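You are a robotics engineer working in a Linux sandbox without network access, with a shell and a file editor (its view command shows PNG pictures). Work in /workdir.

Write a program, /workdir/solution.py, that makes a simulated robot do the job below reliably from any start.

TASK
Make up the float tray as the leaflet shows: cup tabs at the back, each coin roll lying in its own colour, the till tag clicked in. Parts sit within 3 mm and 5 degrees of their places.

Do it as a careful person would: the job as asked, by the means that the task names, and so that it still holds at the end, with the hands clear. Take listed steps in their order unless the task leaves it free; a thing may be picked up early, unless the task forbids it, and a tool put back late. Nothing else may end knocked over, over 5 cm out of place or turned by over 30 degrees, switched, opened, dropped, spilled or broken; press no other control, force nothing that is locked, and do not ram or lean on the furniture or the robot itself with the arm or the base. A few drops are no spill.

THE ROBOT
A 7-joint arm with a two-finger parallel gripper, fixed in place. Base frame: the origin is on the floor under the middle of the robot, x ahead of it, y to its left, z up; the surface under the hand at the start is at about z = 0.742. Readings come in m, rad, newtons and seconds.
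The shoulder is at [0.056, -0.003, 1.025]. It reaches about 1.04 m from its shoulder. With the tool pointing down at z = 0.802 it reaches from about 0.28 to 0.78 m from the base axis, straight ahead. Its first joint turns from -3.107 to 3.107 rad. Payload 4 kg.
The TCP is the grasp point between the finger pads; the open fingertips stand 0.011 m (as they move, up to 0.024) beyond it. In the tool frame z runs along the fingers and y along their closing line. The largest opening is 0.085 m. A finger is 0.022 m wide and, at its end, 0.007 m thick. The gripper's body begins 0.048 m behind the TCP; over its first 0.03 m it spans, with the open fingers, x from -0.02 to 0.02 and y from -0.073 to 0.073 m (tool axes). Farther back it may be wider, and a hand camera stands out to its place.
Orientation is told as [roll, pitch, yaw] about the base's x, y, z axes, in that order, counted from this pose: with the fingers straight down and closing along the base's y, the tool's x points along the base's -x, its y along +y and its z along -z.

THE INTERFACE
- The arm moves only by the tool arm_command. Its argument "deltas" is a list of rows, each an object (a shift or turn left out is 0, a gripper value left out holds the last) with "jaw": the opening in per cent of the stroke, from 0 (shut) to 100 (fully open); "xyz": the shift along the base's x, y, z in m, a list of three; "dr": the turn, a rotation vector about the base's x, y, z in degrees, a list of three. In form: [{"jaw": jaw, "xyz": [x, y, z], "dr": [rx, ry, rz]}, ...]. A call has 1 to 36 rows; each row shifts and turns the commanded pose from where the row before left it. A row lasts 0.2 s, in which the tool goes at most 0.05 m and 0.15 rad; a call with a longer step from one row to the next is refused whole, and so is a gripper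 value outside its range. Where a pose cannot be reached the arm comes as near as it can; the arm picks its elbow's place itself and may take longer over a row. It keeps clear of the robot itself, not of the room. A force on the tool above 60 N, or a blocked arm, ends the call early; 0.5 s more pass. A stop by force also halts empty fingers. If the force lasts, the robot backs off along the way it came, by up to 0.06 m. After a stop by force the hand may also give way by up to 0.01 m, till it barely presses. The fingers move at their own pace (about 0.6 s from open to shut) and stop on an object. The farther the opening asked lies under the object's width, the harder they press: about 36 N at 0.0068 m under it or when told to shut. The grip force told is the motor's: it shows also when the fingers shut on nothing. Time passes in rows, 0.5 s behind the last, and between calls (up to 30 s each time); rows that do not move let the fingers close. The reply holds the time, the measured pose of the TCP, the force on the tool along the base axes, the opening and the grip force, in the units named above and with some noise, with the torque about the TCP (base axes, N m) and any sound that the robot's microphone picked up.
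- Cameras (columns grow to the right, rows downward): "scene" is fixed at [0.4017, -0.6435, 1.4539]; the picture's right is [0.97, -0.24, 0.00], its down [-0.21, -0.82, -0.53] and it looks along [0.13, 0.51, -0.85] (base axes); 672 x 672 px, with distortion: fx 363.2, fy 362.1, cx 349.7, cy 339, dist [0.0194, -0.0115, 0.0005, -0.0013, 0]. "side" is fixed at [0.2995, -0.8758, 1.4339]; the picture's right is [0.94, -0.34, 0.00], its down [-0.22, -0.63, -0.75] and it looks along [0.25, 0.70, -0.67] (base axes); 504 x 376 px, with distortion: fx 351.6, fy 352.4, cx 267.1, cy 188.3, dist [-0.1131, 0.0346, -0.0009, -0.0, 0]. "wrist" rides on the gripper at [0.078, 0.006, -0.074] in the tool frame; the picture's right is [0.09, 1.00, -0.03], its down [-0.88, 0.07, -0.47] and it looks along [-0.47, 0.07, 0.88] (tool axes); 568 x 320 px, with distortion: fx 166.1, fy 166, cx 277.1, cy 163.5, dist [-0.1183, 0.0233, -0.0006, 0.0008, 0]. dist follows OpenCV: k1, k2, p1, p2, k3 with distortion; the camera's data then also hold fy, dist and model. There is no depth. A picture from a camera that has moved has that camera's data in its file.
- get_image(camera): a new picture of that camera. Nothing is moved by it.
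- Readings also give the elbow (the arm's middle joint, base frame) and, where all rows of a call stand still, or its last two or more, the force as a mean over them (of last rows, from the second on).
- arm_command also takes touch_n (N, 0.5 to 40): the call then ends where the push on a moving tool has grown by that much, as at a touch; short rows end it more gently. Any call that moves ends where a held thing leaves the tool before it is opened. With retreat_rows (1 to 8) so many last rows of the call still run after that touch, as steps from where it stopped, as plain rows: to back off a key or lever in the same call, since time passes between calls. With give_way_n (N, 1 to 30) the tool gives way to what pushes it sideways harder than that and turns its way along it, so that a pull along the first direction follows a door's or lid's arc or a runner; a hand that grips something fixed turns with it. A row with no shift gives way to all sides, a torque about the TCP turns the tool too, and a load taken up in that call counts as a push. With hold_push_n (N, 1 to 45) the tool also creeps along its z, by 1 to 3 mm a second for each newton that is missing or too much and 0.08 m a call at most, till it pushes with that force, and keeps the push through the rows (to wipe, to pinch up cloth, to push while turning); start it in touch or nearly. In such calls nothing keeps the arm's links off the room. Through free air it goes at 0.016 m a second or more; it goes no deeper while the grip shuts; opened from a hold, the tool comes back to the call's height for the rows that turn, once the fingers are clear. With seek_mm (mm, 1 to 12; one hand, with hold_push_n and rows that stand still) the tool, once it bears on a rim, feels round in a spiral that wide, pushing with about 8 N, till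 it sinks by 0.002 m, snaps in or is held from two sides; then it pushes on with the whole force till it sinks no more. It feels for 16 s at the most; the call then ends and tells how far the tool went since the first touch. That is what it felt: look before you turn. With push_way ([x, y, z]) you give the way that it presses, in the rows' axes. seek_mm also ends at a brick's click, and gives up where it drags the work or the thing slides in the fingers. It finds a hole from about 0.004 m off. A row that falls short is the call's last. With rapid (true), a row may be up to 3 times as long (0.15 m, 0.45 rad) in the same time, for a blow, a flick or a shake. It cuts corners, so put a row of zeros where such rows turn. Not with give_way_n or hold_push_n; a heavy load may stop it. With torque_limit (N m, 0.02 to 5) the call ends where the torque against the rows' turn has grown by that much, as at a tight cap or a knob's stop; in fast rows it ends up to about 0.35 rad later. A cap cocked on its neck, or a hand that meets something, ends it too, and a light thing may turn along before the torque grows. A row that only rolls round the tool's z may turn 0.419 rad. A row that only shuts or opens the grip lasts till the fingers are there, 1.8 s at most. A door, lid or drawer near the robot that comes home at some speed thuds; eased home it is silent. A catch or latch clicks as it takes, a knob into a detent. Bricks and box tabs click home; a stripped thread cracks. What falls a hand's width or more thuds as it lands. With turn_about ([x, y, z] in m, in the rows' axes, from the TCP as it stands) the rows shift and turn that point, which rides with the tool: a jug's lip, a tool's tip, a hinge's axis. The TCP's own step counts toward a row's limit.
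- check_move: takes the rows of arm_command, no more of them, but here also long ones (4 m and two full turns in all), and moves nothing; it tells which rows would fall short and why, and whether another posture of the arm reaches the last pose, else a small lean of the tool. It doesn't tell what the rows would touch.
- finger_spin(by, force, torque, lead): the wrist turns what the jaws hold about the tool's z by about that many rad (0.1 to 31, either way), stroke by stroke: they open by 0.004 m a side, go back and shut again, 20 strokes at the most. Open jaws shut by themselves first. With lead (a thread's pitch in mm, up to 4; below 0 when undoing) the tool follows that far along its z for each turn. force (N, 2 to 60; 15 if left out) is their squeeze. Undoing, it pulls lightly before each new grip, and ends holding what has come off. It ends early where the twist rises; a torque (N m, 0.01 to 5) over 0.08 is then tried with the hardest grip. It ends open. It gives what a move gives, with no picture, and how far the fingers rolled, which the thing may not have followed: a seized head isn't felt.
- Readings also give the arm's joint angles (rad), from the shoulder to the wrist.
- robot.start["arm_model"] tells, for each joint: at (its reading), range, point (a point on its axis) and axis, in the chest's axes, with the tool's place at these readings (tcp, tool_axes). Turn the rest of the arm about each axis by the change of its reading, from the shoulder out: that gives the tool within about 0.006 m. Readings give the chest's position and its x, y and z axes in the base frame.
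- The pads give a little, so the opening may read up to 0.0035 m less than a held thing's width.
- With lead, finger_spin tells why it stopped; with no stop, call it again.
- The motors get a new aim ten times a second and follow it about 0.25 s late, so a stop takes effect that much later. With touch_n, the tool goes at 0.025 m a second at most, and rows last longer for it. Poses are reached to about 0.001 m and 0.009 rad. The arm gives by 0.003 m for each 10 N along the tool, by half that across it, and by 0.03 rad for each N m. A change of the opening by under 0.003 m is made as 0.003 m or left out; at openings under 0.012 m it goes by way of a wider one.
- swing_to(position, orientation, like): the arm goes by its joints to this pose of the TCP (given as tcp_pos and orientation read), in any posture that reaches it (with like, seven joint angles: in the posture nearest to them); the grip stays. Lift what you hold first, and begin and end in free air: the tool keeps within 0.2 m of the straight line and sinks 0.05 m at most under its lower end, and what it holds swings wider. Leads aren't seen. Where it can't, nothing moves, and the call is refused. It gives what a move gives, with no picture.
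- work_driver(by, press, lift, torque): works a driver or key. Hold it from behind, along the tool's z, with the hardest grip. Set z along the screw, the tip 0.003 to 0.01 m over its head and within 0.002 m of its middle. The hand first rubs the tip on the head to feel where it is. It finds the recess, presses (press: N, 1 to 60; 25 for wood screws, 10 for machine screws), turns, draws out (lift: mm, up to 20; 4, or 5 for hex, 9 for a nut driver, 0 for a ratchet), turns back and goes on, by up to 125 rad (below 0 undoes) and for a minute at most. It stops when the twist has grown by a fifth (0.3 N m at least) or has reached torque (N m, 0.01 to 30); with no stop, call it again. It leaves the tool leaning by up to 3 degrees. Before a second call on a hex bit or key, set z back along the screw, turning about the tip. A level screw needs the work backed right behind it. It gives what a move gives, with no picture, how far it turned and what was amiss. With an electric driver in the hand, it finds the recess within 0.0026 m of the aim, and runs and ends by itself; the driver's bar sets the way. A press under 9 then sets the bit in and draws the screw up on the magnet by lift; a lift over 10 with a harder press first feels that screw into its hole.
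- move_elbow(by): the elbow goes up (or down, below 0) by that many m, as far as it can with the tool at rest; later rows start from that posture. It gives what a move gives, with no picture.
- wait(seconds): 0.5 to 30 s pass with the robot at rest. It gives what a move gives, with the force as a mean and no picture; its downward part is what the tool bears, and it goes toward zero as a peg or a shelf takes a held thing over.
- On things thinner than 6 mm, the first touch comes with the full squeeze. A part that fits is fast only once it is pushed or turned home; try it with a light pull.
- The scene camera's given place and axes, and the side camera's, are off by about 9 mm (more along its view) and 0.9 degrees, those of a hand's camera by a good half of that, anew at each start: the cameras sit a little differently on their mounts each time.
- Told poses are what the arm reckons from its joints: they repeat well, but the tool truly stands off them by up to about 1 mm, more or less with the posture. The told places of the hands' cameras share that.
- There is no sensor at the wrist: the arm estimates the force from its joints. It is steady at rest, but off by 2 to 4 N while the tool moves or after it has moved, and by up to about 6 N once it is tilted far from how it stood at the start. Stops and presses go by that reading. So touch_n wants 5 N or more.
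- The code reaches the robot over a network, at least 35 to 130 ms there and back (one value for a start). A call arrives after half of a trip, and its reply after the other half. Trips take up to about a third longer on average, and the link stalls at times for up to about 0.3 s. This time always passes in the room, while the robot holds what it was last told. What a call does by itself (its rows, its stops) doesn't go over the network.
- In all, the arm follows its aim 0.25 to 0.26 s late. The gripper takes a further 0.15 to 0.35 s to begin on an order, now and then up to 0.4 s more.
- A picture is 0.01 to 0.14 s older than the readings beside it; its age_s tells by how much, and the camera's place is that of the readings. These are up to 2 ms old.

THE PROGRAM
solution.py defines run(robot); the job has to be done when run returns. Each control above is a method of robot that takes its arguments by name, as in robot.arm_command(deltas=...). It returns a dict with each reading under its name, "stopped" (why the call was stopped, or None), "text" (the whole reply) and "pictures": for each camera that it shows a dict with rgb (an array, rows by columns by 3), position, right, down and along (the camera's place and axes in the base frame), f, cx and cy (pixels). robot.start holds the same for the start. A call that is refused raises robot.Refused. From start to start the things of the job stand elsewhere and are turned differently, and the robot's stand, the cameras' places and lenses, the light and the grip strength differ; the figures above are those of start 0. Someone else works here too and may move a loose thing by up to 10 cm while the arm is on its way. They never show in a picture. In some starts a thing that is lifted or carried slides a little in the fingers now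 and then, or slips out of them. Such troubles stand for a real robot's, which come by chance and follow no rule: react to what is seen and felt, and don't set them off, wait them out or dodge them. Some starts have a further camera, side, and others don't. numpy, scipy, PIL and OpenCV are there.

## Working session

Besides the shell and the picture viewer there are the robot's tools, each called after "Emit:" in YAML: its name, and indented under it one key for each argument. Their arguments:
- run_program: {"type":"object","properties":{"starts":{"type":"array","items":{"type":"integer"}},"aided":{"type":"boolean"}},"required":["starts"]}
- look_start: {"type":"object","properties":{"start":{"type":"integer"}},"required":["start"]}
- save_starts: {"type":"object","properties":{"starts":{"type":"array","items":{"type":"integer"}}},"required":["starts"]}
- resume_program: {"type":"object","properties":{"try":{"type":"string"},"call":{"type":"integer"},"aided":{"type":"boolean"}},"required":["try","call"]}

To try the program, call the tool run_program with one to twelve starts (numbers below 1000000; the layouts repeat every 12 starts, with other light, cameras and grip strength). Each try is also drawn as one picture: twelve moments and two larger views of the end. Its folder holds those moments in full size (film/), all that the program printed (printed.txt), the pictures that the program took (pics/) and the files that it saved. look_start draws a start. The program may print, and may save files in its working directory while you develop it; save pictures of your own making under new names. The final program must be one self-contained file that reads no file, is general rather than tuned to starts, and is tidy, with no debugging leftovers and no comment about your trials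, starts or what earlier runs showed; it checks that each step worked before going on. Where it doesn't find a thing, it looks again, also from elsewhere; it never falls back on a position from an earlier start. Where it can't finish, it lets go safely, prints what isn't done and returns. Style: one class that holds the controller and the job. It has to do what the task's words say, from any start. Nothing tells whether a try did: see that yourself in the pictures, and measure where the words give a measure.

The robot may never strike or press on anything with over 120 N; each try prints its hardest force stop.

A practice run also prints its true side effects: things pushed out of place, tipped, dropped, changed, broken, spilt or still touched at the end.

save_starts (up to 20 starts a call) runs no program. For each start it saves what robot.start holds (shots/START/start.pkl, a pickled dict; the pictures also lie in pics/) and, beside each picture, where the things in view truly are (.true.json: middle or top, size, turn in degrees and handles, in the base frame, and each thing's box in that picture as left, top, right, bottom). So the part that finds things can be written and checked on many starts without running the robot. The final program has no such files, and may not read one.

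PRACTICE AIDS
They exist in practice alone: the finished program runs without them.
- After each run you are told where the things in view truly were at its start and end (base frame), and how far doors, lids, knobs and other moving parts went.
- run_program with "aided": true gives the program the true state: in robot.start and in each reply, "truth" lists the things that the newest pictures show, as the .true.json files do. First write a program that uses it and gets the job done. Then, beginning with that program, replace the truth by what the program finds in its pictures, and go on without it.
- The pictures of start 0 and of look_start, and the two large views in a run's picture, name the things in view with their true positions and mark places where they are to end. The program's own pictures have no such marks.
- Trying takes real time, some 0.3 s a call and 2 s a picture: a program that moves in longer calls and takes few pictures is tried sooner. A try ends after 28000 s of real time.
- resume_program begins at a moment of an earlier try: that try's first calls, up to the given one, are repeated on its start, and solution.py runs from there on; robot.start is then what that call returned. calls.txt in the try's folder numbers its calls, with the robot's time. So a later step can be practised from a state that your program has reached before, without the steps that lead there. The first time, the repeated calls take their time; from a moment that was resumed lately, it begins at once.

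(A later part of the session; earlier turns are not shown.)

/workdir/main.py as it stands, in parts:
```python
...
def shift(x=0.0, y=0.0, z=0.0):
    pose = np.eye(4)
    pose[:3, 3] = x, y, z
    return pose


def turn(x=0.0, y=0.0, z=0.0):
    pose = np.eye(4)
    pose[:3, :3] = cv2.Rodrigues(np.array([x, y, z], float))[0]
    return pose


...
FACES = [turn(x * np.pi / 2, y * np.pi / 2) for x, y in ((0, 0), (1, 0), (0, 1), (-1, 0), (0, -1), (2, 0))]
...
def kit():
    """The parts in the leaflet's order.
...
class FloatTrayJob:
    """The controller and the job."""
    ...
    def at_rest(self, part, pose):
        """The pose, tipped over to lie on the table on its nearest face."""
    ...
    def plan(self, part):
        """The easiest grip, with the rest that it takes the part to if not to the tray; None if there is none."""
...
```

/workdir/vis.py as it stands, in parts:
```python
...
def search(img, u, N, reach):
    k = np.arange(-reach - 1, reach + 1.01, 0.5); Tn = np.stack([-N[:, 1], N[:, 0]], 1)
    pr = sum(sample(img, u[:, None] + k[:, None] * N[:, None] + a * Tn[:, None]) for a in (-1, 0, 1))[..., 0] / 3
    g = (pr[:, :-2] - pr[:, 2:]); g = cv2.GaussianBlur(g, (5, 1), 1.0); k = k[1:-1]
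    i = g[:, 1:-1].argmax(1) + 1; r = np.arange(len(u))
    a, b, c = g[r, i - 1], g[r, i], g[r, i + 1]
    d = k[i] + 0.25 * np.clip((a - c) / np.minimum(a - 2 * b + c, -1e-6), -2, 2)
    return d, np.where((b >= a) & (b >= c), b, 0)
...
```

```bash
cd /workdir && cat lg.sh; grep -nE "yellow roll" runs/019_start113/log.txt | grep -vE "spot|inspect" | sed -E 's/ +/ /g' | cut -c1-170 | head -70
```

```text
#!/bin/sh
# lg.sh run a b [exclude-regex]: condensed log between calls a and b
d=$(python3 -c "from picmap import rundir; print(rundir('$1'))")
awk -v a=$2 -v b=$3 '$1>=a && $1<=b' $d/log.txt | grep -vE "^ *[0-9]+ +[0-9.]+ +align|tray_shift|refine\(|spot\(|\* move_|check_hold|let_go|survey\(|find\(.*True|between_bands|${4:-ZZZ}" | sed -E -e 's/!! mean force: [^]]*\]//' -e 's/stopped: the force on the tool changed.*/TOUCH/' -e 's/ +/ /g' -e 's/^ ?([0-9]+) [0-9.]+/\1/' -e 's/pick\(([a-z0-9 ]+) \{.*\}\)/pick(\1)/' -e 's/ \[\[0 None.*\]\]\)/)/' -e 's/!! stopped in row [0-9]+: the force on the tool changed.*/TOUCH/' -e 's/ held=<[^>]*>//' -e 's/ width=[0-9.]+//' -e 's/\[v([0-9]+)[v0-9 ]*\]/v\1../' -e 's/-?0\.0 /0 /g' | cut -c1-${W:-200}
715: 446 813.6 refine(yellow roll [v446] <797.0 254.5 755.1|0.0 0.0 -6.0>) -> [<796.3 254.0 755.0|0.0 -0.0 -6.8> 0.5222] 
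717: 446 813.6 find(yellow roll) -> True 
718: 446 813.6 plan(yellow roll) -> {entry=<-5.7 0.0 33.7|0.0 13.8 180.0> final=<-5.7 0.0 33.7|0.0 13.8 180.0> held=<-2.5 -0.0 34.1|0.0 13.8 180.0> width=0.0295 opening=0
721: 449 817.8 refine(yellow roll [v449] <796.3 254.0 755.0|0.0 -0.0 -6.8> [3 2]) -> [<796.3 253.9 755.0|-0.0 -0.0 -6.7> 0.4314] 
723: 449 817.8 refine(yellow roll [v446 v449] <796.3 254.0 755.0|0.0 -0.0 -6.8> [3 2]) -> [<796.3 253.9 754.9|0.0 -0.0 -6.7> 0.4479] 
726: 453 825.3 pick(yellow roll {entry=<-5.7 0.0 33.7|0.0 13.8 180.0> final=<-5.7 0.0 33.7|0.0 13.8 180.0> held=<-2.5 -0.0 34.1|0.0 13.8 180.0> width=0.0295 opening=0.038
730: 460 837.2 between_bands(yellow roll v460 <612.6 -85.9 780.1|0.0 -0.1 0.5>) -> [<611.3 -85.9 780.1|0.0 -0.1 0.5> 0.4146] 
732: 461 838.9 lower_in(yellow roll 0.03891 <0.0 0.0 0.0|0.0 0.0 0.0>) -> 0.0006961 
735: 463 842.1 place(yellow roll) -> True 
740: 466 845.5 refine(yellow roll [v466] <612.4 -85.8 754.4|-0.0 -0.0 0.9> [8 5 3 2]) -> [<613.6 -83.1 754.4|-0.0 -0.0 1.4> 0.5778] 
741: 466 845.5 between_bands(yellow roll v466 <613.6 -83.1 754.4|-0.0 -0.0 1.4>) -> [<612.3 -83.1 754.4|-0.0 -0.0 1.4> 0.3229] 
744: 466 845.5 see_seat(yellow roll) -> True 
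745: 466 845.5 work_on(yellow roll 0.0014) -> True 
752: 476 864.4 centre_roll(yellow roll) -> None 
757: 479 868.3 refine(yellow roll [v479] <612.1 -86.3 754.4|-0.0 -0.0 0.9> [8 5 3 2]) -> [<613.1 -88.9 754.4|-0.0 -0.0 0.9> 0.7111] 
758: 479 868.3 between_bands(yellow roll v479 <613.1 -88.9 754.4|-0.0 -0.0 0.9>) -> [<613.1 -88.9 754.4|-0.0 -0.0 0.9> 0.2609] 
761: 479 868.3 see_seat(yellow roll) -> True 
762: 479 868.3 work_on(yellow roll 0.0015) -> True 
769: 488 885.6 centre_roll(yellow roll) -> None 
774: 491 889.5 refine(yellow roll [v491] <612.3 -86.0 754.4|-0.0 -0.0 0.9> [8 5 3 2]) -> [<613.2 -82.2 754.5|-0.0 -0.0 0.9> 0.7333] 
775: 491 889.5 between_bands(yellow roll v491 <613.2 -82.2 754.5|-0.0 -0.0 0.9>) -> [<612.8 -82.3 754.5|-0.0 -0.0 0.9> 0.3576] 
778: 491 889.5 see_seat(yellow roll) -> True 
779: 491 889.5 work_on(yellow roll 0.0016) -> True 
786: 500 907.4 centre_roll(yellow roll) -> None 
791: 502 909.3 refine(yellow roll [v502] <612.4 -85.5 754.4|-0.0 -0.0 0.9> [8 5 3 2]) -> [<612.4 -88.3 754.3|-0.0 -0.0 1.2> 0.6024] 
792: 502 909.3 between_bands(yellow roll v502 <612.4 -88.3 754.3|-0.0 -0.0 1.2>) -> [<612.6 -88.3 754.3|-0.0 -0.0 1.2> 0.3178] 
795: 502 909.3 see_seat(yellow roll) -> True 
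796: 502 909.3 work_on(yellow roll 0.0017) -> True 
802: 511 925.0 centre_roll(yellow roll) -> None 
807: 514 928.9 refine(yellow roll [v514] <612.5 -85.5 754.4|-0.0 -0.0 0.9> [8 5 3 2]) -> [<614.7 -86.4 754.4|-0.0 -0.0 -0.1> 0.8333] 
808: 514 928.9 between_bands(yellow roll v514 <614.7 -86.4 754.4|-0.0 -0.0 -0.1>) -> [<614.5 -86.4 754.4|-0.0 -0.0 -0.1> 0.3377] 
811: 514 928.9 see_seat(yellow roll) -> True 
812: 514 928.9 work_on(yellow roll 0.0018) -> True 
819: 524 947.5 centre_roll(yellow roll) -> None 
824: 527 951.4 refine(yellow roll [v527] <612.9 -85.4 754.4|-0.0 -0.0 0.9> [8 5 3 2]) -> [<613.7 -85.0 754.4|-0.0 -0.0 0.8> 0.6889] 
825: 527 951.4 between_bands(yellow roll v527 <613.7 -85.0 754.4|-0.0 -0.0 0.8>) -> [<613.7 -85.0 754.4|-0.0 -0.0 0.8> 0.4362] 
828: 527 951.4 see_seat(yellow roll) -> True 
829: 527 951.4 work_on(yellow roll 0.0019) -> True 
837: 537 970.0 centre_roll(yellow roll) -> None 
842: 539 971.9 refine(yellow roll [v539] <612.9 -85.1 754.4|-0.0 -0.0 0.8> [8 5 3 2]) -> [<611.9 -87.9 754.4|-0.0 -0.0 1.4> 0.6353] 
843: 539 971.9 between_bands(yellow roll v539 <611.9 -87.9 754.4|-0.0 -0.0 1.4>) -> [<611.2 -87.9 754.4|-0.0 -0.0 1.4> 0.3712] 
846: 539 971.9 see_seat(yellow roll) -> True 
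847: 539 971.9 work_on(yellow roll 0.002) -> True 
855: 549 989.8 centre_roll(yellow roll) -> None 
860: 552 993.8 refine(yellow roll [v552] <612.7 -86.0 754.4|-0.0 -0.0 0.8> [8 5 3 2]) -> [<614.9 -79.0 754.4|-0.0 -0.0 1.1> 0.5227] 
861: 552 993.8 between_bands(yellow roll v552 <614.9 -79.0 754.4|-0.0 -0.0 1.1>) -> [<613.8 -79.0 754.4|-0.0 -0.0 1.1> 0.3997] 
864: 552 993.8 see_seat(yellow roll) -> True 
865: 552 993.8 work_on(yellow roll 0.0021) -> True 
872: 561 1011.9 centre_roll(yellow roll) -> None 
877: 564 1015.8 refine(yellow roll [v564] <612.9 -85.6 754.4|-0.0 -0.0 0.9> [8 5 3 2]) -> [<615.2 -82.8 754.4|-0.0 -0.0 0.9> 0.5889] 
878: 564 1015.8 between_bands(yellow roll v564 <615.2 -82.8 754.4|-0.0 -0.0 0.9>) -> [<613.9 -82.9 754.4|-0.0 -0.0 0.9> 0.3405] 
881: 564 1015.8 see_seat(yellow roll) -> True 
882: 564 1015.8 work_on(yellow roll 0.0022) -> True 
889: 574 1035.2 centre_roll(yellow roll) -> None 
894: 577 1039.1 refine(yellow roll [v577] <612.9 -86.2 754.4|-0.0 -0.0 0.9> [8 5 3 2]) -> [<613.7 -85.2 754.4|-0.0 -0.0 1.0> 0.6111] 
895: 577 1039.1 between_bands(yellow roll v577 <613.7 -85.2 754.4|-0.0 -0.0 1.0>) -> [<613.3 -85.2 754.4|-0.0 -0.0 1.0> 0.3541] 
898: 577 1039.1 see_seat(yellow roll) -> True 
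899: 577 1039.1 work_on(yellow roll 0.0023) -> True 
900: 577 1039.1 work_on(yellow roll 0.0024) -> True 
901: 577 1039.1 fit(yellow roll False) -> None 
1023: 662 1175.8 fit(yellow roll False) -> None 
1051: 668 1182.6 refine(yellow roll [v668] <613.0 -85.9 754.4|-0.0 -0.0 0.8> [8 5 3 2]) -> [<613.8 -85.2 754.5|-0.0 -0.0 1.5> 0.6333] 
1052: 668 1182.6 between_bands(yellow roll v668 <613.8 -85.2 754.5|-0.0 -0.0 1.5>) -> [<612.7 -85.2 754.5|-0.0 -0.0 1.5> 0.3579] 
1055: 668 1182.6 see_seat(yellow roll) -> True 
1056: 668 1182.6 fit(yellow roll True) -> None 
1087: 674 1189.3 review([purple roll red roll yellow roll green roll blue roll orange roll]) -> None 
```

```bash
cd /workdir && W=170 ./lg.sh 019_117 355 470 | head -110
```

```text
356 * arm_c [15] p=[0.5999, 0.1207, 0.8247] F=[-0.8, -1.2, 2.7] w=0.0172 g=0 
360 * arm_c [7] p=[0.6013, 0.1225, 0.797] F=[-0.8, -0.2, 1.2] w=0.0172 g=0.1 
361 * arm_c [] p=[0.6013, 0.1225, 0.797] F=[-0.8, -0.2, 1.3] w=0.004 g=46.1 
362 pick(orange cup) -> True 
363 * arm_c [] p=[0.6013, 0.1221, 0.8824] F=[-0.5, -1.5, -1.6] w=0 g=35.7 !! stopped in row 6: the held thing left the tool; the commanded pose is now the measured one
363 SLIPPED in place(orange cup) <638.3 113.1 821.5|-0.1 -0.1 167.0>
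363 SLIPPED in work_on(orange cup 0.0018) <638.3 113.1 821.5|-0.1 -0.1 167.0>
375 recognise(orange cup v366.. <638.3 113.1 821.5|-0.1 -0.1 167.0>) -> [<583.9 118.2 763.1|-85.4 0 -145.1> 0.6793] 
386 recognise(orange cup v377.. <583.9 118.2 763.1|-85.4 0 -145.1>) -> [<584.8 117.1 763.1|-85.4 0 -143.5> 0.6959] 
386 locate(orange cup <638.3 113.1 821.5|-0.1 -0.1 167.0> [[-0.18 None] [0.6793 <583.9 118.2 763.1|-85.4 0 -145.1>]]) -> True 
386 plan(orange cup) -> None 
388 * arm_c [15] p=[0.5994, 0.0961, 0.839] F=[0.1, -0.5, 1.7] w=0 g=40 
391 * arm_c [5] p=[0.6007, 0.0962, 0.8192] F=[-0.7, -1.2, 3.5] w=0 g=39.8 TOUCH
391 put_fingers_on(<600.3 96.1 794.9|0 0 -143.5>) -> True 
392 * arm_c [5] p=[0.5939, 0.1348, 0.819] F=[0.1, -3.8, 4.2] w=0 g=39.6 
393 lift_off() -> None 
393 drag_clear(orange cup) -> None 
393 work_on(orange cup 0.0019) -> False 
404 recognise(orange cup v396.. <584.8 117.1 763.1|-85.4 0 -143.5>) -> [<577.7 155.9 763.1|-85.4 0 -146.9> 0.6813] 
404 locate(orange cup <584.8 117.1 763.1|-85.4 0 -143.5> [[-0.18 None]]) -> True 
404 plan(orange cup) -> None 
406 * arm_c [15] p=[0.5923, 0.1343, 0.8388] F=[-0.3, 0.3, 1.9] w=0 g=39.9 
408 * arm_c [5] p=[0.5925, 0.1344, 0.8189] F=[-1.3, 0.1, 2.4] w=0 g=40 TOUCH
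408 put_fingers_on(<591.9 134.0 794.9|0 0 -146.9>) -> True 
409 * arm_c [5] p=[0.585, 0.1731, 0.8188] F=[0.1, -2.3, 3.7] w=0 g=40.3 
410 lift_off() -> None 
410 drag_clear(orange cup) -> None 
410 work_on(orange cup 0.002) -> False 
421 recognise(orange cup v413.. <577.7 155.9 763.1|-85.4 0 -146.9>) -> [<568.0 192.6 763.1|-85.4 0 -140.7> 0.6549] 
421 locate(orange cup <577.7 155.9 763.1|-85.4 0 -146.9> [[-0.18 None]]) -> True 
421 plan(orange cup) -> None 
423 * arm_c [15] p=[0.5846, 0.1729, 0.8394] F=[-0.1, -1.6, 1.7] w=0 g=40 
425 * arm_c [5] p=[0.5845, 0.1731, 0.8191] F=[-0.3, -1.7, 2.4] w=0 g=40.4 TOUCH
425 put_fingers_on(<584.6 172.4 794.9|0 0 -140.7>) -> True 
426 * arm_c [5] p=[0.5908, 0.1334, 0.8143] F=[-0.2, -0.2, 0.8] w=0 g=39.9 
427 lift_off() -> None 
427 drag_clear(orange cup) -> None 
427 work_on(orange cup 0.0021) -> False 
438 recognise(orange cup v430.. <568.0 192.6 763.1|-85.4 0 -140.7>) -> [<532.2 202.3 736.0|0 0 -140.7> 0.4787] 
438 locate(orange cup <568.0 192.6 763.1|-85.4 0 -140.7> [[-0.18 None]]) -> True 
438 plan(orange cup) -> {entry=<38.2 0 60.7|0 0 -90.0> final=<38.2 0 60.7|0 0 -90.0> opening=0.01719 shut=0 effort=0 rest=None} 
440 * arm_c [15] p=[0.5014, 0.1789, 0.8252] F=[0.0, -0.9, 2.2] w=0.0168 g=0.1 
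443 * arm_c [7] p=[0.5025, 0.1776, 0.7962] F=[0.9, -0.8, 1.4] w=0.0168 g=0 
444 * arm_c [] p=[0.5025, 0.1776, 0.7964] F=[1.0, -0.8, 1.7] w=0.004 g=46.0 
445 pick(orange cup) -> True 
450 * arm_c [7] p=[0.563, -0.1351, 0.8092] F=[-0.1, -0.9, 2.1] w=0.004 g=46.0 
451 * arm_c [7] p=[0.5639, -0.1353, 0.8024] F=[-0.3, -1.2, 3.4] w=0.004 g=46.5 
451 lower_in(orange cup 0.05656 <0 0 0.0|0 0 0.0>) -> 0.0003256 
452 * arm_c [] p=[0.5639, -0.1353, 0.8024] F=[-0.5, -1.3, 2.8] w=0.0128 g=0.1 
453 place(orange cup) -> True 
456 follow_tray(v456) -> True 
456 see_seat(orange cup) -> True 
456 work_on(orange cup 0.0022) -> True 
456 work_on(orange cup 0.0023) -> True 
456 fit(orange cup False) -> None 
456 fit(green cup False) -> None 
456 fit(blue cup False) -> None 
456 fit(orange cup False) -> None 
458 follow_tray(v458) -> True 
458 see_seat(green cup) -> True 
458 fit(green cup True) -> None 
460 follow_tray(v460) -> True 
460 see_seat(blue cup) -> True 
460 fit(blue cup True) -> None 
462 follow_tray(v462) -> True 
462 see_seat(orange cup) -> True 
462 fit(orange cup True) -> None 
462 review([green cup blue cup orange cup]) -> None 
```

```bash
cd /workdir && cat > cr.py <<'E'
import re,sys,glob,numpy as np
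np.set_printoptions(precision=1,suppress=True,linewidth=220)
rows=[]
for d in sorted(glob.glob(f'runs/{sys.argv[1]}_*')):
    L=open(d+'/log.txt').read().split('\n'); last={}; pend=None; moves=[]; goal={}
    for l in L:
        m=re.search(r'refine\((\w+) roll \[v\d+\] <([^|]*)\|([^>]*)> \[8 5',l)
        if m: goal[m[1]]=np.array((m[2]+' '+m[3]).split(),float)
        m=re.search(r'\* arm_c \[(\d+)\] p=\[([^]]*)\] F=\[([^]]*)\] w=(\S+)',l)
        if m:
            if m[1]=='5': moves=[]
            moves.append((np.array(m[2].split(','),float)*1000,np.array(m[3].split(','),float),float(m[4]),'!!' in l and 'stopped' in l))
        m=re.search(r'centre_roll\((\w+)',l)
        if m: pend=(m[1],last[m[1]],list(moves),goal[m[1]])
        m=re.search(r'between_bands\((\w+) roll.*-> \[<([^|]*)\|([^>]*)>',l)
        if m:
            p=np.array((m[2]+' '+m[3]).split(),float)
            if pend and pend[0]==m[1]:
                c,a,mv,g=pend; pend=None
                t=np.radians(g[5]); R=np.array([[np.cos(t),np.sin(t)],[-np.sin(t),np.cos(t)]])
                e0,e1=R@(a-g)[:2],R@(p-goal[c])[:2]
                rows.append(np.r_[e0,e1,R@(mv[-1][0]-mv[0][0])[:2],R@(mv[0][0][:2]-a[:2])])
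                print(d[-3:],'%-6s'%c,'err',e0,'->',e1,'touch-roll',R@(mv[0][0][:2]-a[:2]),'tool',R@(mv[-1][0]-mv[0][0])[:2],'n',len(mv)-1,'F0',mv[0][1],'F',mv[-1][1],'dz %.1f'%(mv[-1][0]-mv[0][0])[2],'w %.0f'%(mv[0][2]*1000),'T' if mv[0][3] else '-')
            last[m[1]]=p
A=np.array(rows); np.set_printoptions(precision=2)
for k in (0,1):
    X=np.c_[A[:,k],A[:,6+k],np.ones(len(A))]; c=np.linalg.lstsq(X,A[:,2+k],rcond=None)[0]; print(k,c,np.std(A[:,2+k]-X@c),np.std(A[:,2+k]))
E
python3 cr.py 019
```

```text
112 purple err [ 2.2 -0.7] -> [1.5 1.1] touch-roll [0.7 0.2] tool [-2.6  0.3] n 3 F0 [-0.4 -0.2  2.9] F [0.4 1.1 3.6] dz -1.2 w 22 T
112 purple err [1.5 1.1] -> [ 0.1 -0.3] touch-roll [ 0.6 -0.1] tool [-1.8 -0.9] n 3 F0 [-0.2 -0.4  3.3] F [1.7 2.2 4.6] dz -0.2 w 22 T
112 red    err [ 1.8 -0.3] -> [ 0.6 -0.2] touch-roll [0.5 0.2] tool [-1.6 -0. ] n 3 F0 [ 0.4 -2.7  2.9] F [ 2.8 -0.9  3.9] dz -0.1 w 19 T
112 yellow err [1.1 0.9] -> [-1.2  3.2] touch-roll [ 0.4 -0.9] tool [-2.2  0.9] n 3 F0 [-1.  -2.5  7.5] F [-2.9 -1.1 10. ] dz -2.2 w 22 -
112 yellow err [-1.2  3.2] -> [ 0.7 -0. ] touch-roll [0.7 0.1] tool [ 1.6 -3.2] n 3 F0 [-0.4 -2.3  2. ] F [-1.9  0.9  5.6] dz -0.4 w 21 T
112 green  err [ 1.4 -0.5] -> [-0.4 -0.4] touch-roll [0.2 0.6] tool [-1.7  0.1] n 3 F0 [-0.2 -1.4  2.4] F [ 1.9 -0.8  4.8] dz -0.4 w 17 T
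112 blue   err [2.4 0. ] -> [-0.7 -0.6] touch-roll [0.4 0.4] tool [-3.7 -0.8] n 3 F0 [ 0.  -2.3  2.9] F [ 0.1 -1.7  4.9] dz -0.5 w 20 T
112 orange err [ 1.4 -1.9] -> [-1.1 -0.3] touch-roll [-0.   0.5] tool [-2.2  1.7] n 3 F0 [ 0.3 -1.6  2.6] F [ 3.  -3.5  4.7] dz -0.3 w 21 T
113 yellow err [-0.1  2.7] -> [ 1.  -2.6] touch-roll [-0.1 -1.7] tool [ 0.8 -1.2] n 2 F0 [-1.3 -1.8  5.8] F [0.  3.1 7.5] dz -0.7 w 24 -
113 yellow err [ 1.  -2.6] -> [0.6 3.7] touch-roll [ 0.2 -0. ] tool [0.2 1.5] n 2 F0 [-1.5 -0.1  6.3] F [ 1.7 -4.5  8.3] dz -0.4 w 23 -
113 yellow err [0.6 3.7] -> [ 0.2 -2.8] touch-roll [ 0.2 -0.9] tool [ 0.1 -2.2] n 2 F0 [ 0.8 -0.1  1.8] F [-1.5  2.7  4.6] dz 0.1 w 24 T
113 yellow err [ 0.2 -2.8] -> [ 2.  -0.9] touch-roll [ 0.6 -0.3] tool [0.2 3.1] n 3 F0 [ 0.6 -0.1  1.9] F [ 0.9 -2.2  5. ] dz 0.4 w 21 T
113 yellow err [ 2.  -0.9] -> [0.8 0.4] touch-roll [ 0.3 -0.8] tool [-1.2  0.8] n 3 F0 [0.  0.3 5.4] F [ 4.2 -0.7  7.4] dz -0.2 w 24 -
113 yellow err [0.8 0.4] -> [-1.7 -2.8] touch-roll [ 0.1 -0.5] tool [-1.  -1.9] n 3 F0 [-1.3  0.8  1.8] F [1.7 3.7 5.4] dz 0.0 w 24 T
113 yellow err [-1.7 -2.8] -> [1.2 7. ] touch-roll [0.5 0.7] tool [1.9 1.3] n 3 F0 [-0.2  0.8  3.1] F [-1.8 -2.3  6.9] dz -0.4 w 24 T
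113 yellow err [1.2 7. ] -> [1.  2.7] touch-roll [-0.2  0.1] tool [ 0.  -6.5] n 2 F0 [ 0.4 -0.6  2.8] F [1.2 3.  6.4] dz 1.5 w 18 T
113 yellow err [1.  2.7] -> [0.4 1. ] touch-roll [ 0.5 -0.2] tool [-0.5 -2.2] n 2 F0 [ 0.7 -1.2  2.3] F [1.9 1.1 5.5] dz 0.0 w 24 T
113 blue   err [ 1.8 -1.3] -> [-0.7 -0.5] touch-roll [-0.2 -0.3] tool [-1.8  1.5] n 3 F0 [-0.2  1.6  2.8] F [ 0.7 -1.8  3.4] dz -1.1 w 21 T
114 purple err [ 2. -1.] -> [-0.7 -0.3] touch-roll [ 0.7 -0.8] tool [-1.6  1.2] n 1 F0 [ 1.8 -0.2  2.4] F [ 1.7 -0.1  4.9] dz -0.1 w 25 T
114 red    err [ 1.6 -1.9] -> [-0.  -0.2] touch-roll [0.4 0.1] tool [-1.5  2.3] n 3 F0 [2.4 1.1 2.8] F [ 2.5 -0.2  5.4] dz -0.3 w 21 T
114 yellow err [ 2.  -1.4] -> [-0.7 -0.4] touch-roll [0.3 0.2] tool [-2.1  1. ] n 2 F0 [0.6 1.1 5.3] F [ 3.7 -0.1  7.8] dz -0.5 w 24 -
114 blue   err [ 0.8 -0.6] -> [-1. -0.] touch-roll [ 0.7 -0.3] tool [-0.6  0.8] n 2 F0 [1.  0.5 2.8] F [ 2.1 -1.1  5.4] dz -0.2 w 22 T
114 orange err [0.8 1.8] -> [-1.1  0.5] touch-roll [0.8 0.3] tool [-0.7 -2.2] n 3 F0 [0.9 3.3 2.1] F [0.5 4.9 6. ] dz -0.6 w 23 T
115 purple err [2.1 1.6] -> [-0.3 -0.1] touch-roll [0.5 0.4] tool [-1.4 -1.4] n 2 F0 [ 2.6 -0.3  2.3] F [2.7 0.6 3.8] dz -0.8 w 24 T
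115 red    err [0.4 2.2] -> [-2.8 -0.2] touch-roll [ 0.3 -0.7] tool [-0.4 -1.9] n 3 F0 [0.5 1.  3.1] F [0.9 1.8 5.4] dz -1.5 w 20 -
115 red    err [-2.8 -0.2] -> [-0.1  0.2] touch-roll [ 0.5 -0. ] tool [ 3.4 -0.1] n 3 F0 [-0.3  0.   3.3] F [ 1.4 -0.2  5.3] dz -0.1 w 19 T
115 yellow err [-0.6  1.2] -> [-0.8 -1.2] touch-roll [ 0.7 -0. ] tool [ 1.3 -1.5] n 3 F0 [ 0.1 -0.3  3.3] F [1.2 2.3 6.9] dz -0.6 w 22 -
115 yellow err [-0.6 -1. ] -> [-1.4 -0.1] touch-roll [0.3 2.2] tool [ 1.3 -1.5] n 3 F0 [ 0.1 -0.3  3.3] F [1.2 2.3 6.9] dz -0.6 w 22 -
115 yellow err [-1.4 -0.1] -> [0.7 0.8] touch-roll [0.5 0.2] tool [1.3 0.1] n 2 F0 [ 2.2 -0.6  1.9] F [0.2 0.1 4.8] dz -0.1 w 22 T
115 blue   err [-1.1  1.8] -> [ 0.3 -0.4] touch-roll [-0.3  0.1] tool [ 1.1 -2.8] n 3 F0 [-0.7 -0.4  2.3] F [1.1 0.1 5.2] dz 0.0 w 20 T
116 red    err [0.7 1.6] -> [-0.7 -1.2] touch-roll [-0.3 -0.2] tool [-1.2 -2.5] n 3 F0 [1.3 2.9 1.9] F [1.4 3.7 5.5] dz -0.2 w 17 T
116 red    err [-0.7 -1.2] -> [ 0.2 -0. ] touch-roll [0.6 0.4] tool [0.8 1.4] n 2 F0 [0.1 1.  1.8] F [ 0.9 -0.7  3.6] dz -0.5 w 18 T
116 yellow err [-1.1  3.9] -> [0.6 1.2] touch-roll [ 0.1 -0.5] tool [ 1.9 -3.4] n 3 F0 [1.6 1.5 4.6] F [0.7 3.3 6.5] dz -0.5 w 16 -
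116 yellow err [0.6 1.2] -> [-1.3  0.7] touch-roll [ 0.7 -0.2] tool [-0.8 -1.2] n 3 F0 [1.7 0.5 5.1] F [1.3 4.4 6.6] dz -0.8 w 20 -
116 yellow err [-1.3  0.7] -> [-1.3  0.9] touch-roll [ 0.1 -0. ] tool [ 1.5 -0.4] n 3 F0 [1.5 0.7 2.2] F [-4.2  0.9  9.3] dz -0.7 w 20 -
116 yellow err [-1.3  0.9] -> [-0.1  0.4] touch-roll [0.2 0.1] tool [ 1.6 -0.6] n 3 F0 [1.8 2.6 2.8] F [-3.8  2.8  7.1] dz -0.6 w 21 -
116 green  err [1.  1.8] -> [-0.6 -1.3] touch-roll [-0.1 -0.5] tool [-1.3 -2.5] n 3 F0 [2.3 0.1 2. ] F [-0.2  2.5  4.6] dz -0.2 w 16 T
116 blue   err [ 0.3 -1. ] -> [-0.5  0.1] touch-roll [0.6 0.4] tool [0.1 0.8] n 3 F0 [0.6 0.9 4.9] F [ 1.4 -2.2  7.7] dz -0.5 w 18 -
117 red    err [0.1 3. ] -> [-0.7  0.8] touch-roll [0.3 0.1] tool [ 0.2 -3. ] n 2 F0 [ 0.  -0.8  5.1] F [-0.1  1.6  6.4] dz -0.2 w 20 -
117 orange err [-0.4 -1.1] -> [-0.8 -1. ] touch-roll [0.2 0. ] tool [1.2 0.7] n 3 F0 [-0.1 -0.5  5.3] F [-1.3 -2.1  9.2] dz -0.5 w 22 -
117 orange err [-0.8 -1. ] -> [ 0.1 -0.7] touch-roll [0.3 0.1] tool [0.8 0.9] n 2 F0 [-1.1 -0.1  6.7] F [-1.9 -1.6 10.3] dz -0.4 w 22 -
117 orange err [ 0.1 -0.7] -> [-0.1 -0.1] touch-roll [-0.   0.1] tool [0.4 0.9] n 1 F0 [-0.9 -0.4  6.1] F [-0.3 -1.5  9.3] dz -0.4 w 22 -
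117 orange err [-0.1 -0.1] -> [-0.7 -0.1] touch-roll [-0.1 -0.6] tool [0.4 0.9] n 1 F0 [-0.9 -0.4  6.1] F [-0.3 -1.5  9.3] dz -0.4 w 22 -
118 purple err [-0.8 -5.4] -> [-0.6 -0.8] touch-roll [0.8 0.6] tool [1.2 5. ] n 3 F0 [-0.3  0.9  1.9] F [ 0.6 -1.2  4.3] dz -0.3 w 18 -
118 red    err [-1.2 -1.8] -> [ 0.2 -0.2] touch-roll [0.6 0.3] tool [1.  1.6] n 2 F0 [-0.6  1.   0.1] F [-0.7 -0.6  2.1] dz 0.2 w 20 T
118 orange err [-1.1 -0.4] -> [-0.5 -0.5] touch-roll [-0.1  0.8] tool [1.8 0.6] n 3 F0 [-0.3  1.2  3.4] F [-0.5 -0.9  7.1] dz -0.3 w 22 -
119 red    err [ 0.9 -1.6] -> [-0.2  2.5] touch-roll [-0.7 -0.5] tool [-0.5  1.7] n 2 F0 [-0.3  0.9  0.6] F [-0.4  0.1  4.2] dz -0.3 w 20 T
119 red    err [-0.2  2.5] -> [0.4 0.2] touch-roll [0.1 0.1] tool [ 0.3 -2. ] n 1 F0 [-1.6  0.2  2.8] F [-1.9  1.7  6.4] dz -0.1 w 19 T
119 blue   err [ 0.9 -1.7] -> [-0.4  0.2] touch-roll [ 0.6 -0.2] tool [-0.9  1.9] n 1 F0 [-2.1 -1.4  2.8] F [-2.5 -1.2  6. ] dz -0.4 w 21 T
120 blue   err [ 0.9 -1.4] -> [-0.7 -0.3] touch-roll [-0.1  0.4] tool [-0.9  0.9] n 2 F0 [-0.1 -1.4  0.7] F [-0.9 -2.6  4.3] dz 0.1 w 20 T
120 orange err [ 2.2 -4.2] -> [ 0.8 -1.6] touch-roll [-0.1 -0.5] tool [-2.4  4.1] n 3 F0 [-0.9 -0.9  1.7] F [-2.2 -1.5  3.1] dz -0.9 w 19 T
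120 orange err [ 0.8 -1.6] -> [-0.8  0.5] touch-roll [0.  1.1] tool [-1.   2.3] n 3 F0 [-0.1 -1.6  2. ] F [-0.4 -3.4  4. ] dz -0.2 w 21 T
121 red    err [2.6 1.6] -> [1.2 0.5] touch-roll [1.1 0.3] tool [-1.9 -2. ] n 3 F0 [0.2 0.2 0.8] F [ 0.8  0.  -1.5] dz -1.5 w 18 T
121 green  err [ 0.6 -6.5] -> [ 0.7 -2.7] touch-roll [0.  0.3] tool [-0.5  6.8] n 1 F0 [0.8 1.7 2.5] F [1.4 0.3 4.6] dz 0.2 w 0 T
121 green  err [ 0.7 -2.7] -> [-1.  0.] touch-roll [-0.4 -0.3] tool [-1.   2.7] n 3 F0 [0.6 0.6 0.6] F [1.4 0.7 4.6] dz -0.8 w 16 T
121 orange err [0.5 4.1] -> [-0.   0.7] touch-roll [-0.   0.2] tool [-0.5 -4.6] n 2 F0 [-0.2  0.3  2.4] F [0.9 2.2 5.5] dz -0.3 w 16 T
122 purple err [0.4 1.9] -> [0.3 0.2] touch-roll [-0.1 -0. ] tool [-0.5 -1.3] n 3 F0 [ 0.3 -0.4  1.1] F [0.3 1.4 3.6] dz -0.1 w 24 T
122 red    err [0.  1.8] -> [-1.9  0. ] touch-roll [ 0.2 -0.5] tool [ 0.2 -1.6] n 3 F0 [ 0.2 -0.9  3. ] F [0.8 2.1 7. ] dz -0.6 w 20 -
122 red    err [-1.9  0. ] -> [0.8 0.1] touch-roll [-0.5  0.1] tool [2.4 0.1] n 3 F0 [-0.1 -0.1  1.3] F [-1.   1.2  3.3] dz -0.8 w 20 T
122 yellow err [0.6 1.8] -> [-2.  -0.7] touch-roll [ 0.7 -0.1] tool [-0.6 -1.7] n 3 F0 [-1.4 -0.2  2.2] F [0.5 1.1 5.1] dz -1.0 w 24 -
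122 yellow err [-2.  -0.7] -> [-0.4  0.6] touch-roll [ 0.6 -0.3] tool [1.8 0.7] n 1 F0 [-0.9 -0.8  3.2] F [-3.2 -1.1  5.7] dz -0.7 w 24 -
122 green  err [ 0.2 -2.1] -> [-0.1 -0.1] touch-roll [0.3 0.4] tool [-0.2  2.2] n 3 F0 [0.3 0.9 1.2] F [ 0.2 -1.2  2.9] dz -0.4 w 18 T
122 orange err [-0.4  2.1] -> [-0.3  0.7] touch-roll [-0.2  0.6] tool [ 0.7 -1.7] n 3 F0 [-0.9 -0.7  0.1] F [-1.   1.2  2.5] dz -0.3 w 22 T
123 purple err [2.6 0.7] -> [-1.4 -3. ] touch-roll [0.3 1.1] tool [-3.  -1.9] n 3 F0 [-1.3  0.3  5.7] F [-0.3 -1.6  6. ] dz -1.1 w 25 -
123 purple err [-1.4 -3. ] -> [ 0.6 -3.1] touch-roll [0.6 1.8] tool [2.4 2.3] n 3 F0 [-0.8 -0.2  4.6] F [-1.6 -3.5  6.3] dz -0.7 w 25 -
123 purple err [ 0.6 -3.1] -> [-0.6  0.3] touch-roll [-0.7  0.4] tool [-0.4  3.6] n 3 F0 [ 0.2 -1.   3.2] F [ 0.2 -2.1  3.8] dz -1.7 w 25 T
123 purple err [-0.6  0.3] -> [-0.5 -0.2] touch-roll [0.1 0.7] tool [ 0.3 -0.4] n 1 F0 [-1.2 -0.6  0.4] F [-1.7  0.   3.3] dz -0.4 w 24 T
123 yellow err [ 1.8 -0. ] -> [ 1.  -0.2] touch-roll [ 0.4 -0.4] tool [-1.5 -0.2] n 2 F0 [-1.1 -1.4  1.6] F [ 1.1 -3.1  3. ] dz -1.0 w 24 T
123 yellow err [ 1.  -0.2] -> [0.4 0.5] touch-roll [0.5 0.1] tool [-1.1  0.3] n 1 F0 [-0.4 -0.9  1.3] F [-0.7 -1.3  4.7] dz -0.5 w 24 T
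123 green  err [ 1.1 -0.9] -> [-0.8 -0.1] touch-roll [0.3 0.2] tool [-1.3  1.9] n 3 F0 [ 0.7 -0.8  3.5] F [ 1.9 -2.4  5. ] dz -0.5 w 19 -
123 blue   err [1.7 1.7] -> [-0.6 -0.8] touch-roll [-0.5 -0.8] tool [-2.1 -1.9] n 3 F0 [-1.7 -2.2  4.4] F [1.2 1.4 7.2] dz -0.3 w 21 -
123 orange err [ 0.7 -2.3] -> [ 0.2 -0. ] touch-roll [ 0.2 -0.3] tool [-0.5  2.2] n 3 F0 [-0.3 -1.1  1.5] F [-1.2 -2.8  2.9] dz -1.5 w 22 T
0 [-0.04  0.16 -0.24] 0.8723026950382673 0.87575078761903
1 [ 0.06  0.11 -0.02] 1.4732655017338774 1.4793241116284732
```

```bash
cd /workdir && python3 wg.py 018 2>&1 | tail -30; for s in 122 123; do grep -E "snap|click|press_home|lower_in\(till" runs/019_start$s/log.txt | sed -E 's/ +/ /g' | cut -c1-200; done; W=170 ./lg.sh 019_121 378 450 "\* arm_c \[15\]" | head -50; ls *.py | tr '\n' ' '
```

```text
    y 1.1>0.5 1.1>1.2 1.2>0.8 1.3>1.5 1.3>0.0 1.5>0.3 1.5>1.1 1.5>0.5 1.6>1.6 1.6>1.6 1.9>1.7 2.1>0.5 2.1>2.3 2.1>1.6 2.3>1.8 2.6>3.9 2.7>2.0 2.8>2.9 4.1>2.8 6.1>2.6
(10, 0.7) 30 gain [0.93, 0.89, 0.87] err mean [-0.4  0.5  0.1] sd [0.6 1.2 0.9] cup mv mean [ 0.4 -0.  -0.2] sd [1.2 0.8 0.4]
    y 0.4>-1.4 0.6>1.1 0.9>0.6 1.0>2.0 1.0>1.6 1.3>0.7 1.4>0.4 1.4>1.6 1.8>1.8 1.9>0.7 2.0>1.9 2.0>0.6 2.1>0.5 2.1>1.2 2.1>1.7 2.2>6.0 2.2>0.3 2.2>1.9 2.3>2.8 2.5>1.5 2.5>2.1 2.5>3.3 2.6>1.2 2.7>2.0 2.8>2.9 2.9>1.8 3.2>0.9 3.8>3.5 4.6>3.3 5.7>7.9
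(10, 0.8) 28 gain [1.19, 0.92, 1.04] err mean [-0.6 -0.1  0. ] sd [0.7 0.8 0.5] cup mv mean [-0.   0.1  0. ] sd [0.7 0.8 0.5]
    y 1.1>1.0 1.2>-0.6 1.2>0.1 1.3>1.8 1.3>0.0 1.3>1.2 1.4>0.5 1.5>1.1 1.6>1.4 1.6>3.2 1.7>1.7 1.7>0.9 1.8>0.9 1.9>2.7 2.1>2.2 2.1>1.4 2.4>2.6 2.6>3.0 2.6>4.3 2.7>2.8 2.7>3.5 2.8>3.0 2.8>2.0 3.0>2.4 3.2>3.0 3.2>3.2 3.5>2.4 4.2>3.0
0 err mean [-0.5 -0.4  0.1] sd [0.6 1.1 0.5] cup pos mean [ 0.2 -0.1] max 2.1
1 err mean [-0.5 -0.3 -0.1] sd [0.6 0.9 0.6] cup pos mean [ 0.  -0.3] max 2.4
3 err mean [-0.1  0.8  0.3] sd [0.7 1.2 0.6] cup pos mean [0.  0.4] max 4.4
8 err mean [-0.4  0.4 -0.4] sd [0.8 1.3 1.1] cup pos mean [-0.3  0.2] max 1.7
110 err mean [-0.2 -0.3 -0.2] sd [0.4 1.1 0.8] cup pos mean [-0.8  0.7] max 3.7
111 err mean [-0.2 -0.2 -0.1] sd [0.4 1.  0.5] cup pos mean [ 0.3 -0.2] max 1.5

0 y 
0 x 
0 X 
1 y 
1 x 
1 X 
3 y 
3 x 
3 X 
8 y 
8 x 
8 X 
110 y 
110 x 
110 X 
111 y 
111 x 
111 X 
 671 1134.8 lower_in(till tag 0.02754 <0.0 0.0 0.0|0.0 0.0 0.0>) -> -0.0002173 
 673 1139.2 * arm_c [25 [0 0 -1]] p=[0.4927, -0.0728, 0.7974] F=[-7.3, -2.2, 22.8] w=0.0384 g=24.2 !! mean force: [-7.14, -1.74, 21.61] / heard: snap
 674 1141.4 press_home(till tag) -> None 
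 665 1132.9 * arm_c [7] p=[0.4719, 0.0591, 0.8194] F=[0.2, -0.3, 0.8] w=0.0384 g=50.7 !! heard: snap / stopped in row 4: the force on the tool changed by as much as was asked; the commanded pose now l
 665 1132.9 lower_in(till tag 0.02789 <0.0 0.0 0.0|0.0 0.0 0.0>) -> 0.00466 
 667 1137.3 press_home(till tag) -> None 
382 * arm_c [7] p=[0.5577, 0.4069, 0.793] F=[1.0, 0.1, 0.4] w=0.0168 g=0.1 
383 * arm_c [] p=[0.5577, 0.4069, 0.7929] F=[1.0, 0.0, 0.4] w=0.004 g=80.1 
384 pick(orange cup) -> True 
385 * arm_c [] p=[0.5571, 0.4073, 0.8771] F=[-0.4, -0.9, -0.4] w=0 g=68.0 !! stopped in row 6: the held thing left the tool; the commanded pose is now the measured one
385 SLIPPED in place(orange cup) <592.7 412.3 819.1|-0.1 0.3 -173.7>
385 SLIPPED in work_on(orange cup 0.0018) <592.7 412.3 819.1|-0.1 0.3 -173.7>
398 recognise(orange cup v388.. <592.7 412.3 819.1|-0.1 0.3 -173.7>) -> [<590.6 422.5 735.2|0 0 -161.9> 0.8467] 
398 locate(orange cup <592.7 412.3 819.1|-0.1 0.3 -173.7> [[-0.18 None]]) -> True 
398 plan(orange cup) -> {entry=<35.7 0 58.2|0 0 90.0> final=<35.7 0 58.2|0 0 90.0> opening=0.01691 shut=0 effort=0 rest=None} 
402 * arm_c [7] p=[0.5566, 0.4111, 0.7924] F=[1.5, 0.2, 0.6] w=0.0172 g=0.1 
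403 * arm_c [] p=[0.5565, 0.4112, 0.7923] F=[2.2, 0.0, 0.2] w=0.004 g=80.4 
404 SLIPPED in pick(orange cup) <590.7 423.1 765.4|0 0.1 -161.6>
404 SLIPPED in work_on(orange cup 0.0019) <590.7 423.1 765.4|0 0.1 -161.6>
405 * arm_c [] p=[0.5569, 0.4116, 0.8222] F=[1.4, -0.2, 0.2] w=0 g=62.1 !! stopped in row 1: the held thing left the tool; the commanded pose is now the measured one
417 recognise(orange cup v406.. <590.7 423.1 765.4|0 0.1 -161.6>) -> [<581.1 422.5 735.2|0 0 -165.5> 0.8625] 
417 locate(orange cup <590.7 423.1 765.4|0 0.1 -161.6> [[-0.18 None]]) -> True 
417 plan(orange cup) -> {entry=<35.7 0 58.2|0 0 90.0> final=<35.7 0 58.2|0 0 90.0> opening=0.01691 shut=0 effort=0 rest=None} 
422 * arm_c [7] p=[0.546, 0.4142, 0.7931] F=[0.6, 0.1, -1.5] w=0.0164 g=0.1 
423 * arm_c [] p=[0.5463, 0.4137, 0.7934] F=[-0.2, 2.0, -1.3] w=0.004 g=80.6 
424 pick(orange cup) -> True 
426 * arm_c [] p=[0.5386, 0.2162, 0.877] F=[1.1, 0.7, 1.1] w=0 g=68.3 !! stopped in row 13: the held thing left the tool; the commanded pose is now the measured one
426 SLIPPED in place(orange cup) <547.8 181.7 818.8|0.3 0 105.6>
426 SLIPPED in work_on(orange cup 0.002) <547.8 181.7 818.8|0.3 0 105.6>
437 recognise(orange cup v429.. <547.8 181.7 818.8|0.3 0 105.6>) -> [<574.9 221.3 735.2|0 0 116.1> 0.5542] 
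437 locate(orange cup <547.8 181.7 818.8|0.3 0 105.6> [[-0.18 None]]) -> True 
437 plan(orange cup) -> {entry=<35.7 0 58.2|0 0 90.0> final=<35.7 0 58.2|0 0 90.0> opening=0.01691 shut=0 effort=0 rest=None} 
441 * arm_c [7] p=[0.5587, 0.2535, 0.7929] F=[0.9, 0.7, 2.1] w=0.0172 g=0.2 
442 * arm_c [] p=[0.5586, 0.2534, 0.7929] F=[0.9, 0.7, 2.0] w=0.004 g=79.9 
443 pick(orange cup) -> True 
449 * arm_c [7] p=[0.5288, -0.0416, 0.8025] F=[0.5, 0.4, 0.4] w=0.004 g=79.9 
450 * arm_c [7] p=[0.5295, -0.0424, 0.7979] F=[0.8, -0.7, 0.8] w=0.004 g=80.2 
450 lower_in(orange cup 0.05278 <0 0 0.0|0 0 0.0>) -> 0.001038 
acc.py base.py bias.py cfg.py chroma.py cr.py cu.py dev.py ed.py edit1.py edit2.py ex1.py ex2.py ex3.py ex4.py ex5.py fcup.py fin.py ftray.py fx.py jt.py lm.py main.py main_dbg.py main_v1.py main_v2.py main_v2a.py main_v2b.py main_v3.py mkres.py mo.py mont.py offl.py ov.py picmap.py q.py replay.py res.py sl.py solution.py t1.py t2.py t3.py tab.py tband.py tcup.py tedge.py tloc.py tplan.py tr16.py trec.py tspot.py ttag.py ttray.py vis.py wg.py 
```

```bash
cd /workdir && cat trec.py; cat > tplan.py <<'E'
import pickle,sys,numpy as np,warnings
warnings.filterwarnings('ignore')
from main import *
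from multiprocessing import Pool
def load(run,call):
    S=pickle.load(open(f'runs/{run}/state.pkl','rb')); st=pickle.loads(S[max(k for k in S if k<=call)])
    job=FloatTrayJob.__new__(FloatTrayJob); job.parts=kit(); job.carrying=None
    done=st.pop('done'); [vars(p).update(q) for p,q in zip(job.parts,st.pop('ps'))]; vars(job).update(st)
    for p in job.parts: p.done=p.name in done
    return job
def one(a):
    x,y,f,yaw=a
    job=load('019_start117',404); p=job.parts[12]
    p.pose=job.at_rest(p,shift(x,y,job.table)@turn(z=np.radians(yaw))@FACES[f]); g=job.plan(p)
    return '.' if g is None else 'T' if g.rest is None else 'U' if g.rest[2,2]>.9 else 's'
if __name__=='__main__':
    with Pool(8) as P:
        for x,y in ((0.578,0.156),(0.45,0.25),(0.66,0.3)):
            for f in range(1,6):
                print(x,y,f,''.join(P.map(one,[(x,y,f,yaw) for yaw in range(-180,180,20)])),flush=True)
E
nproc; time python3 tplan.py
```

```text
# trec.py run:call ... re-runs recognise offline
import sys,time,re,warnings; warnings.simplefilter('ignore')
from tloc import *
def one(a):
    run,n=a; j=job(run); c,l=min(calls(j,'recognise('),key=lambda x:abs(x[0]-n))
    name=re.search(r'recognise\((\w+ \w+)',l)[1]; vs=[view(j,int(k)) for k in re.findall(r'v(\d+)',l.split('<')[0])]
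    h=[float(x) for x in re.findall(r'-?[\d.]+',l.split('<')[1].split('>')[0])]
    hint=shift(*np.array(h[:3])/1000); hint[:3,:3]=Rotation.from_euler('xyz',h[3:],degrees=True).as_matrix()
    p=j.P[name]; t=time.time(); pose,sc=j.recognise(p,vs,hint)
    return '%s:%d %s %s %.2f (%.0fs)'%(run,c,name,f(shift(z=-j.table)@pose),sc,time.time()-t),[tile(j,p,vs[i],pose,'%s:%d %.2f'%(run,c,sc)) for i in (1,3)]
if __name__=='__main__':
    L=[(a.split(':')[0],int(n)) for a in sys.argv[1:] for n in a.split(':')[1].split(',')]
    R=Pool(2).map(one,L,1); print('\n'.join(r[0] for r in R)); save(sum((r[1] for r in R),[]),min(10,2*len(R)))
2
0.578 0.156 1 TTTTTUTTTUT......T
0.578 0.156 2 UUUUUUUU...UUUUUUU
0.578 0.156 3 UU......UUTTTTUUTT
0.578 0.156 4 ..UUUUUUUU.UUUUUU.
0.578 0.156 5 ssssssssssssssssss
0.45 0.25 1 TTTTTU..TTTTTTTTTT
0.45 0.25 2 U..UUUUUUUUUUUUUUU
0.45 0.25 3 TTTTUU.UUUTTTT..UU
0.45 0.25 4 UUUUUUUUUU...UUUUU
0.45 0.25 5 ssssssssssssssssss
0.66 0.3 1 .TTTTTTTTT........
0.66 0.3 2 UUUUUU........UUUU
0.66 0.3 3 T.........UTTTTTTT
0.66 0.3 4 ......UUUUUUUUU...
0.66 0.3 5 ssssssssssssssssss
real	0m47.761s
user	1m20.427s
sys	0m13.224s
```

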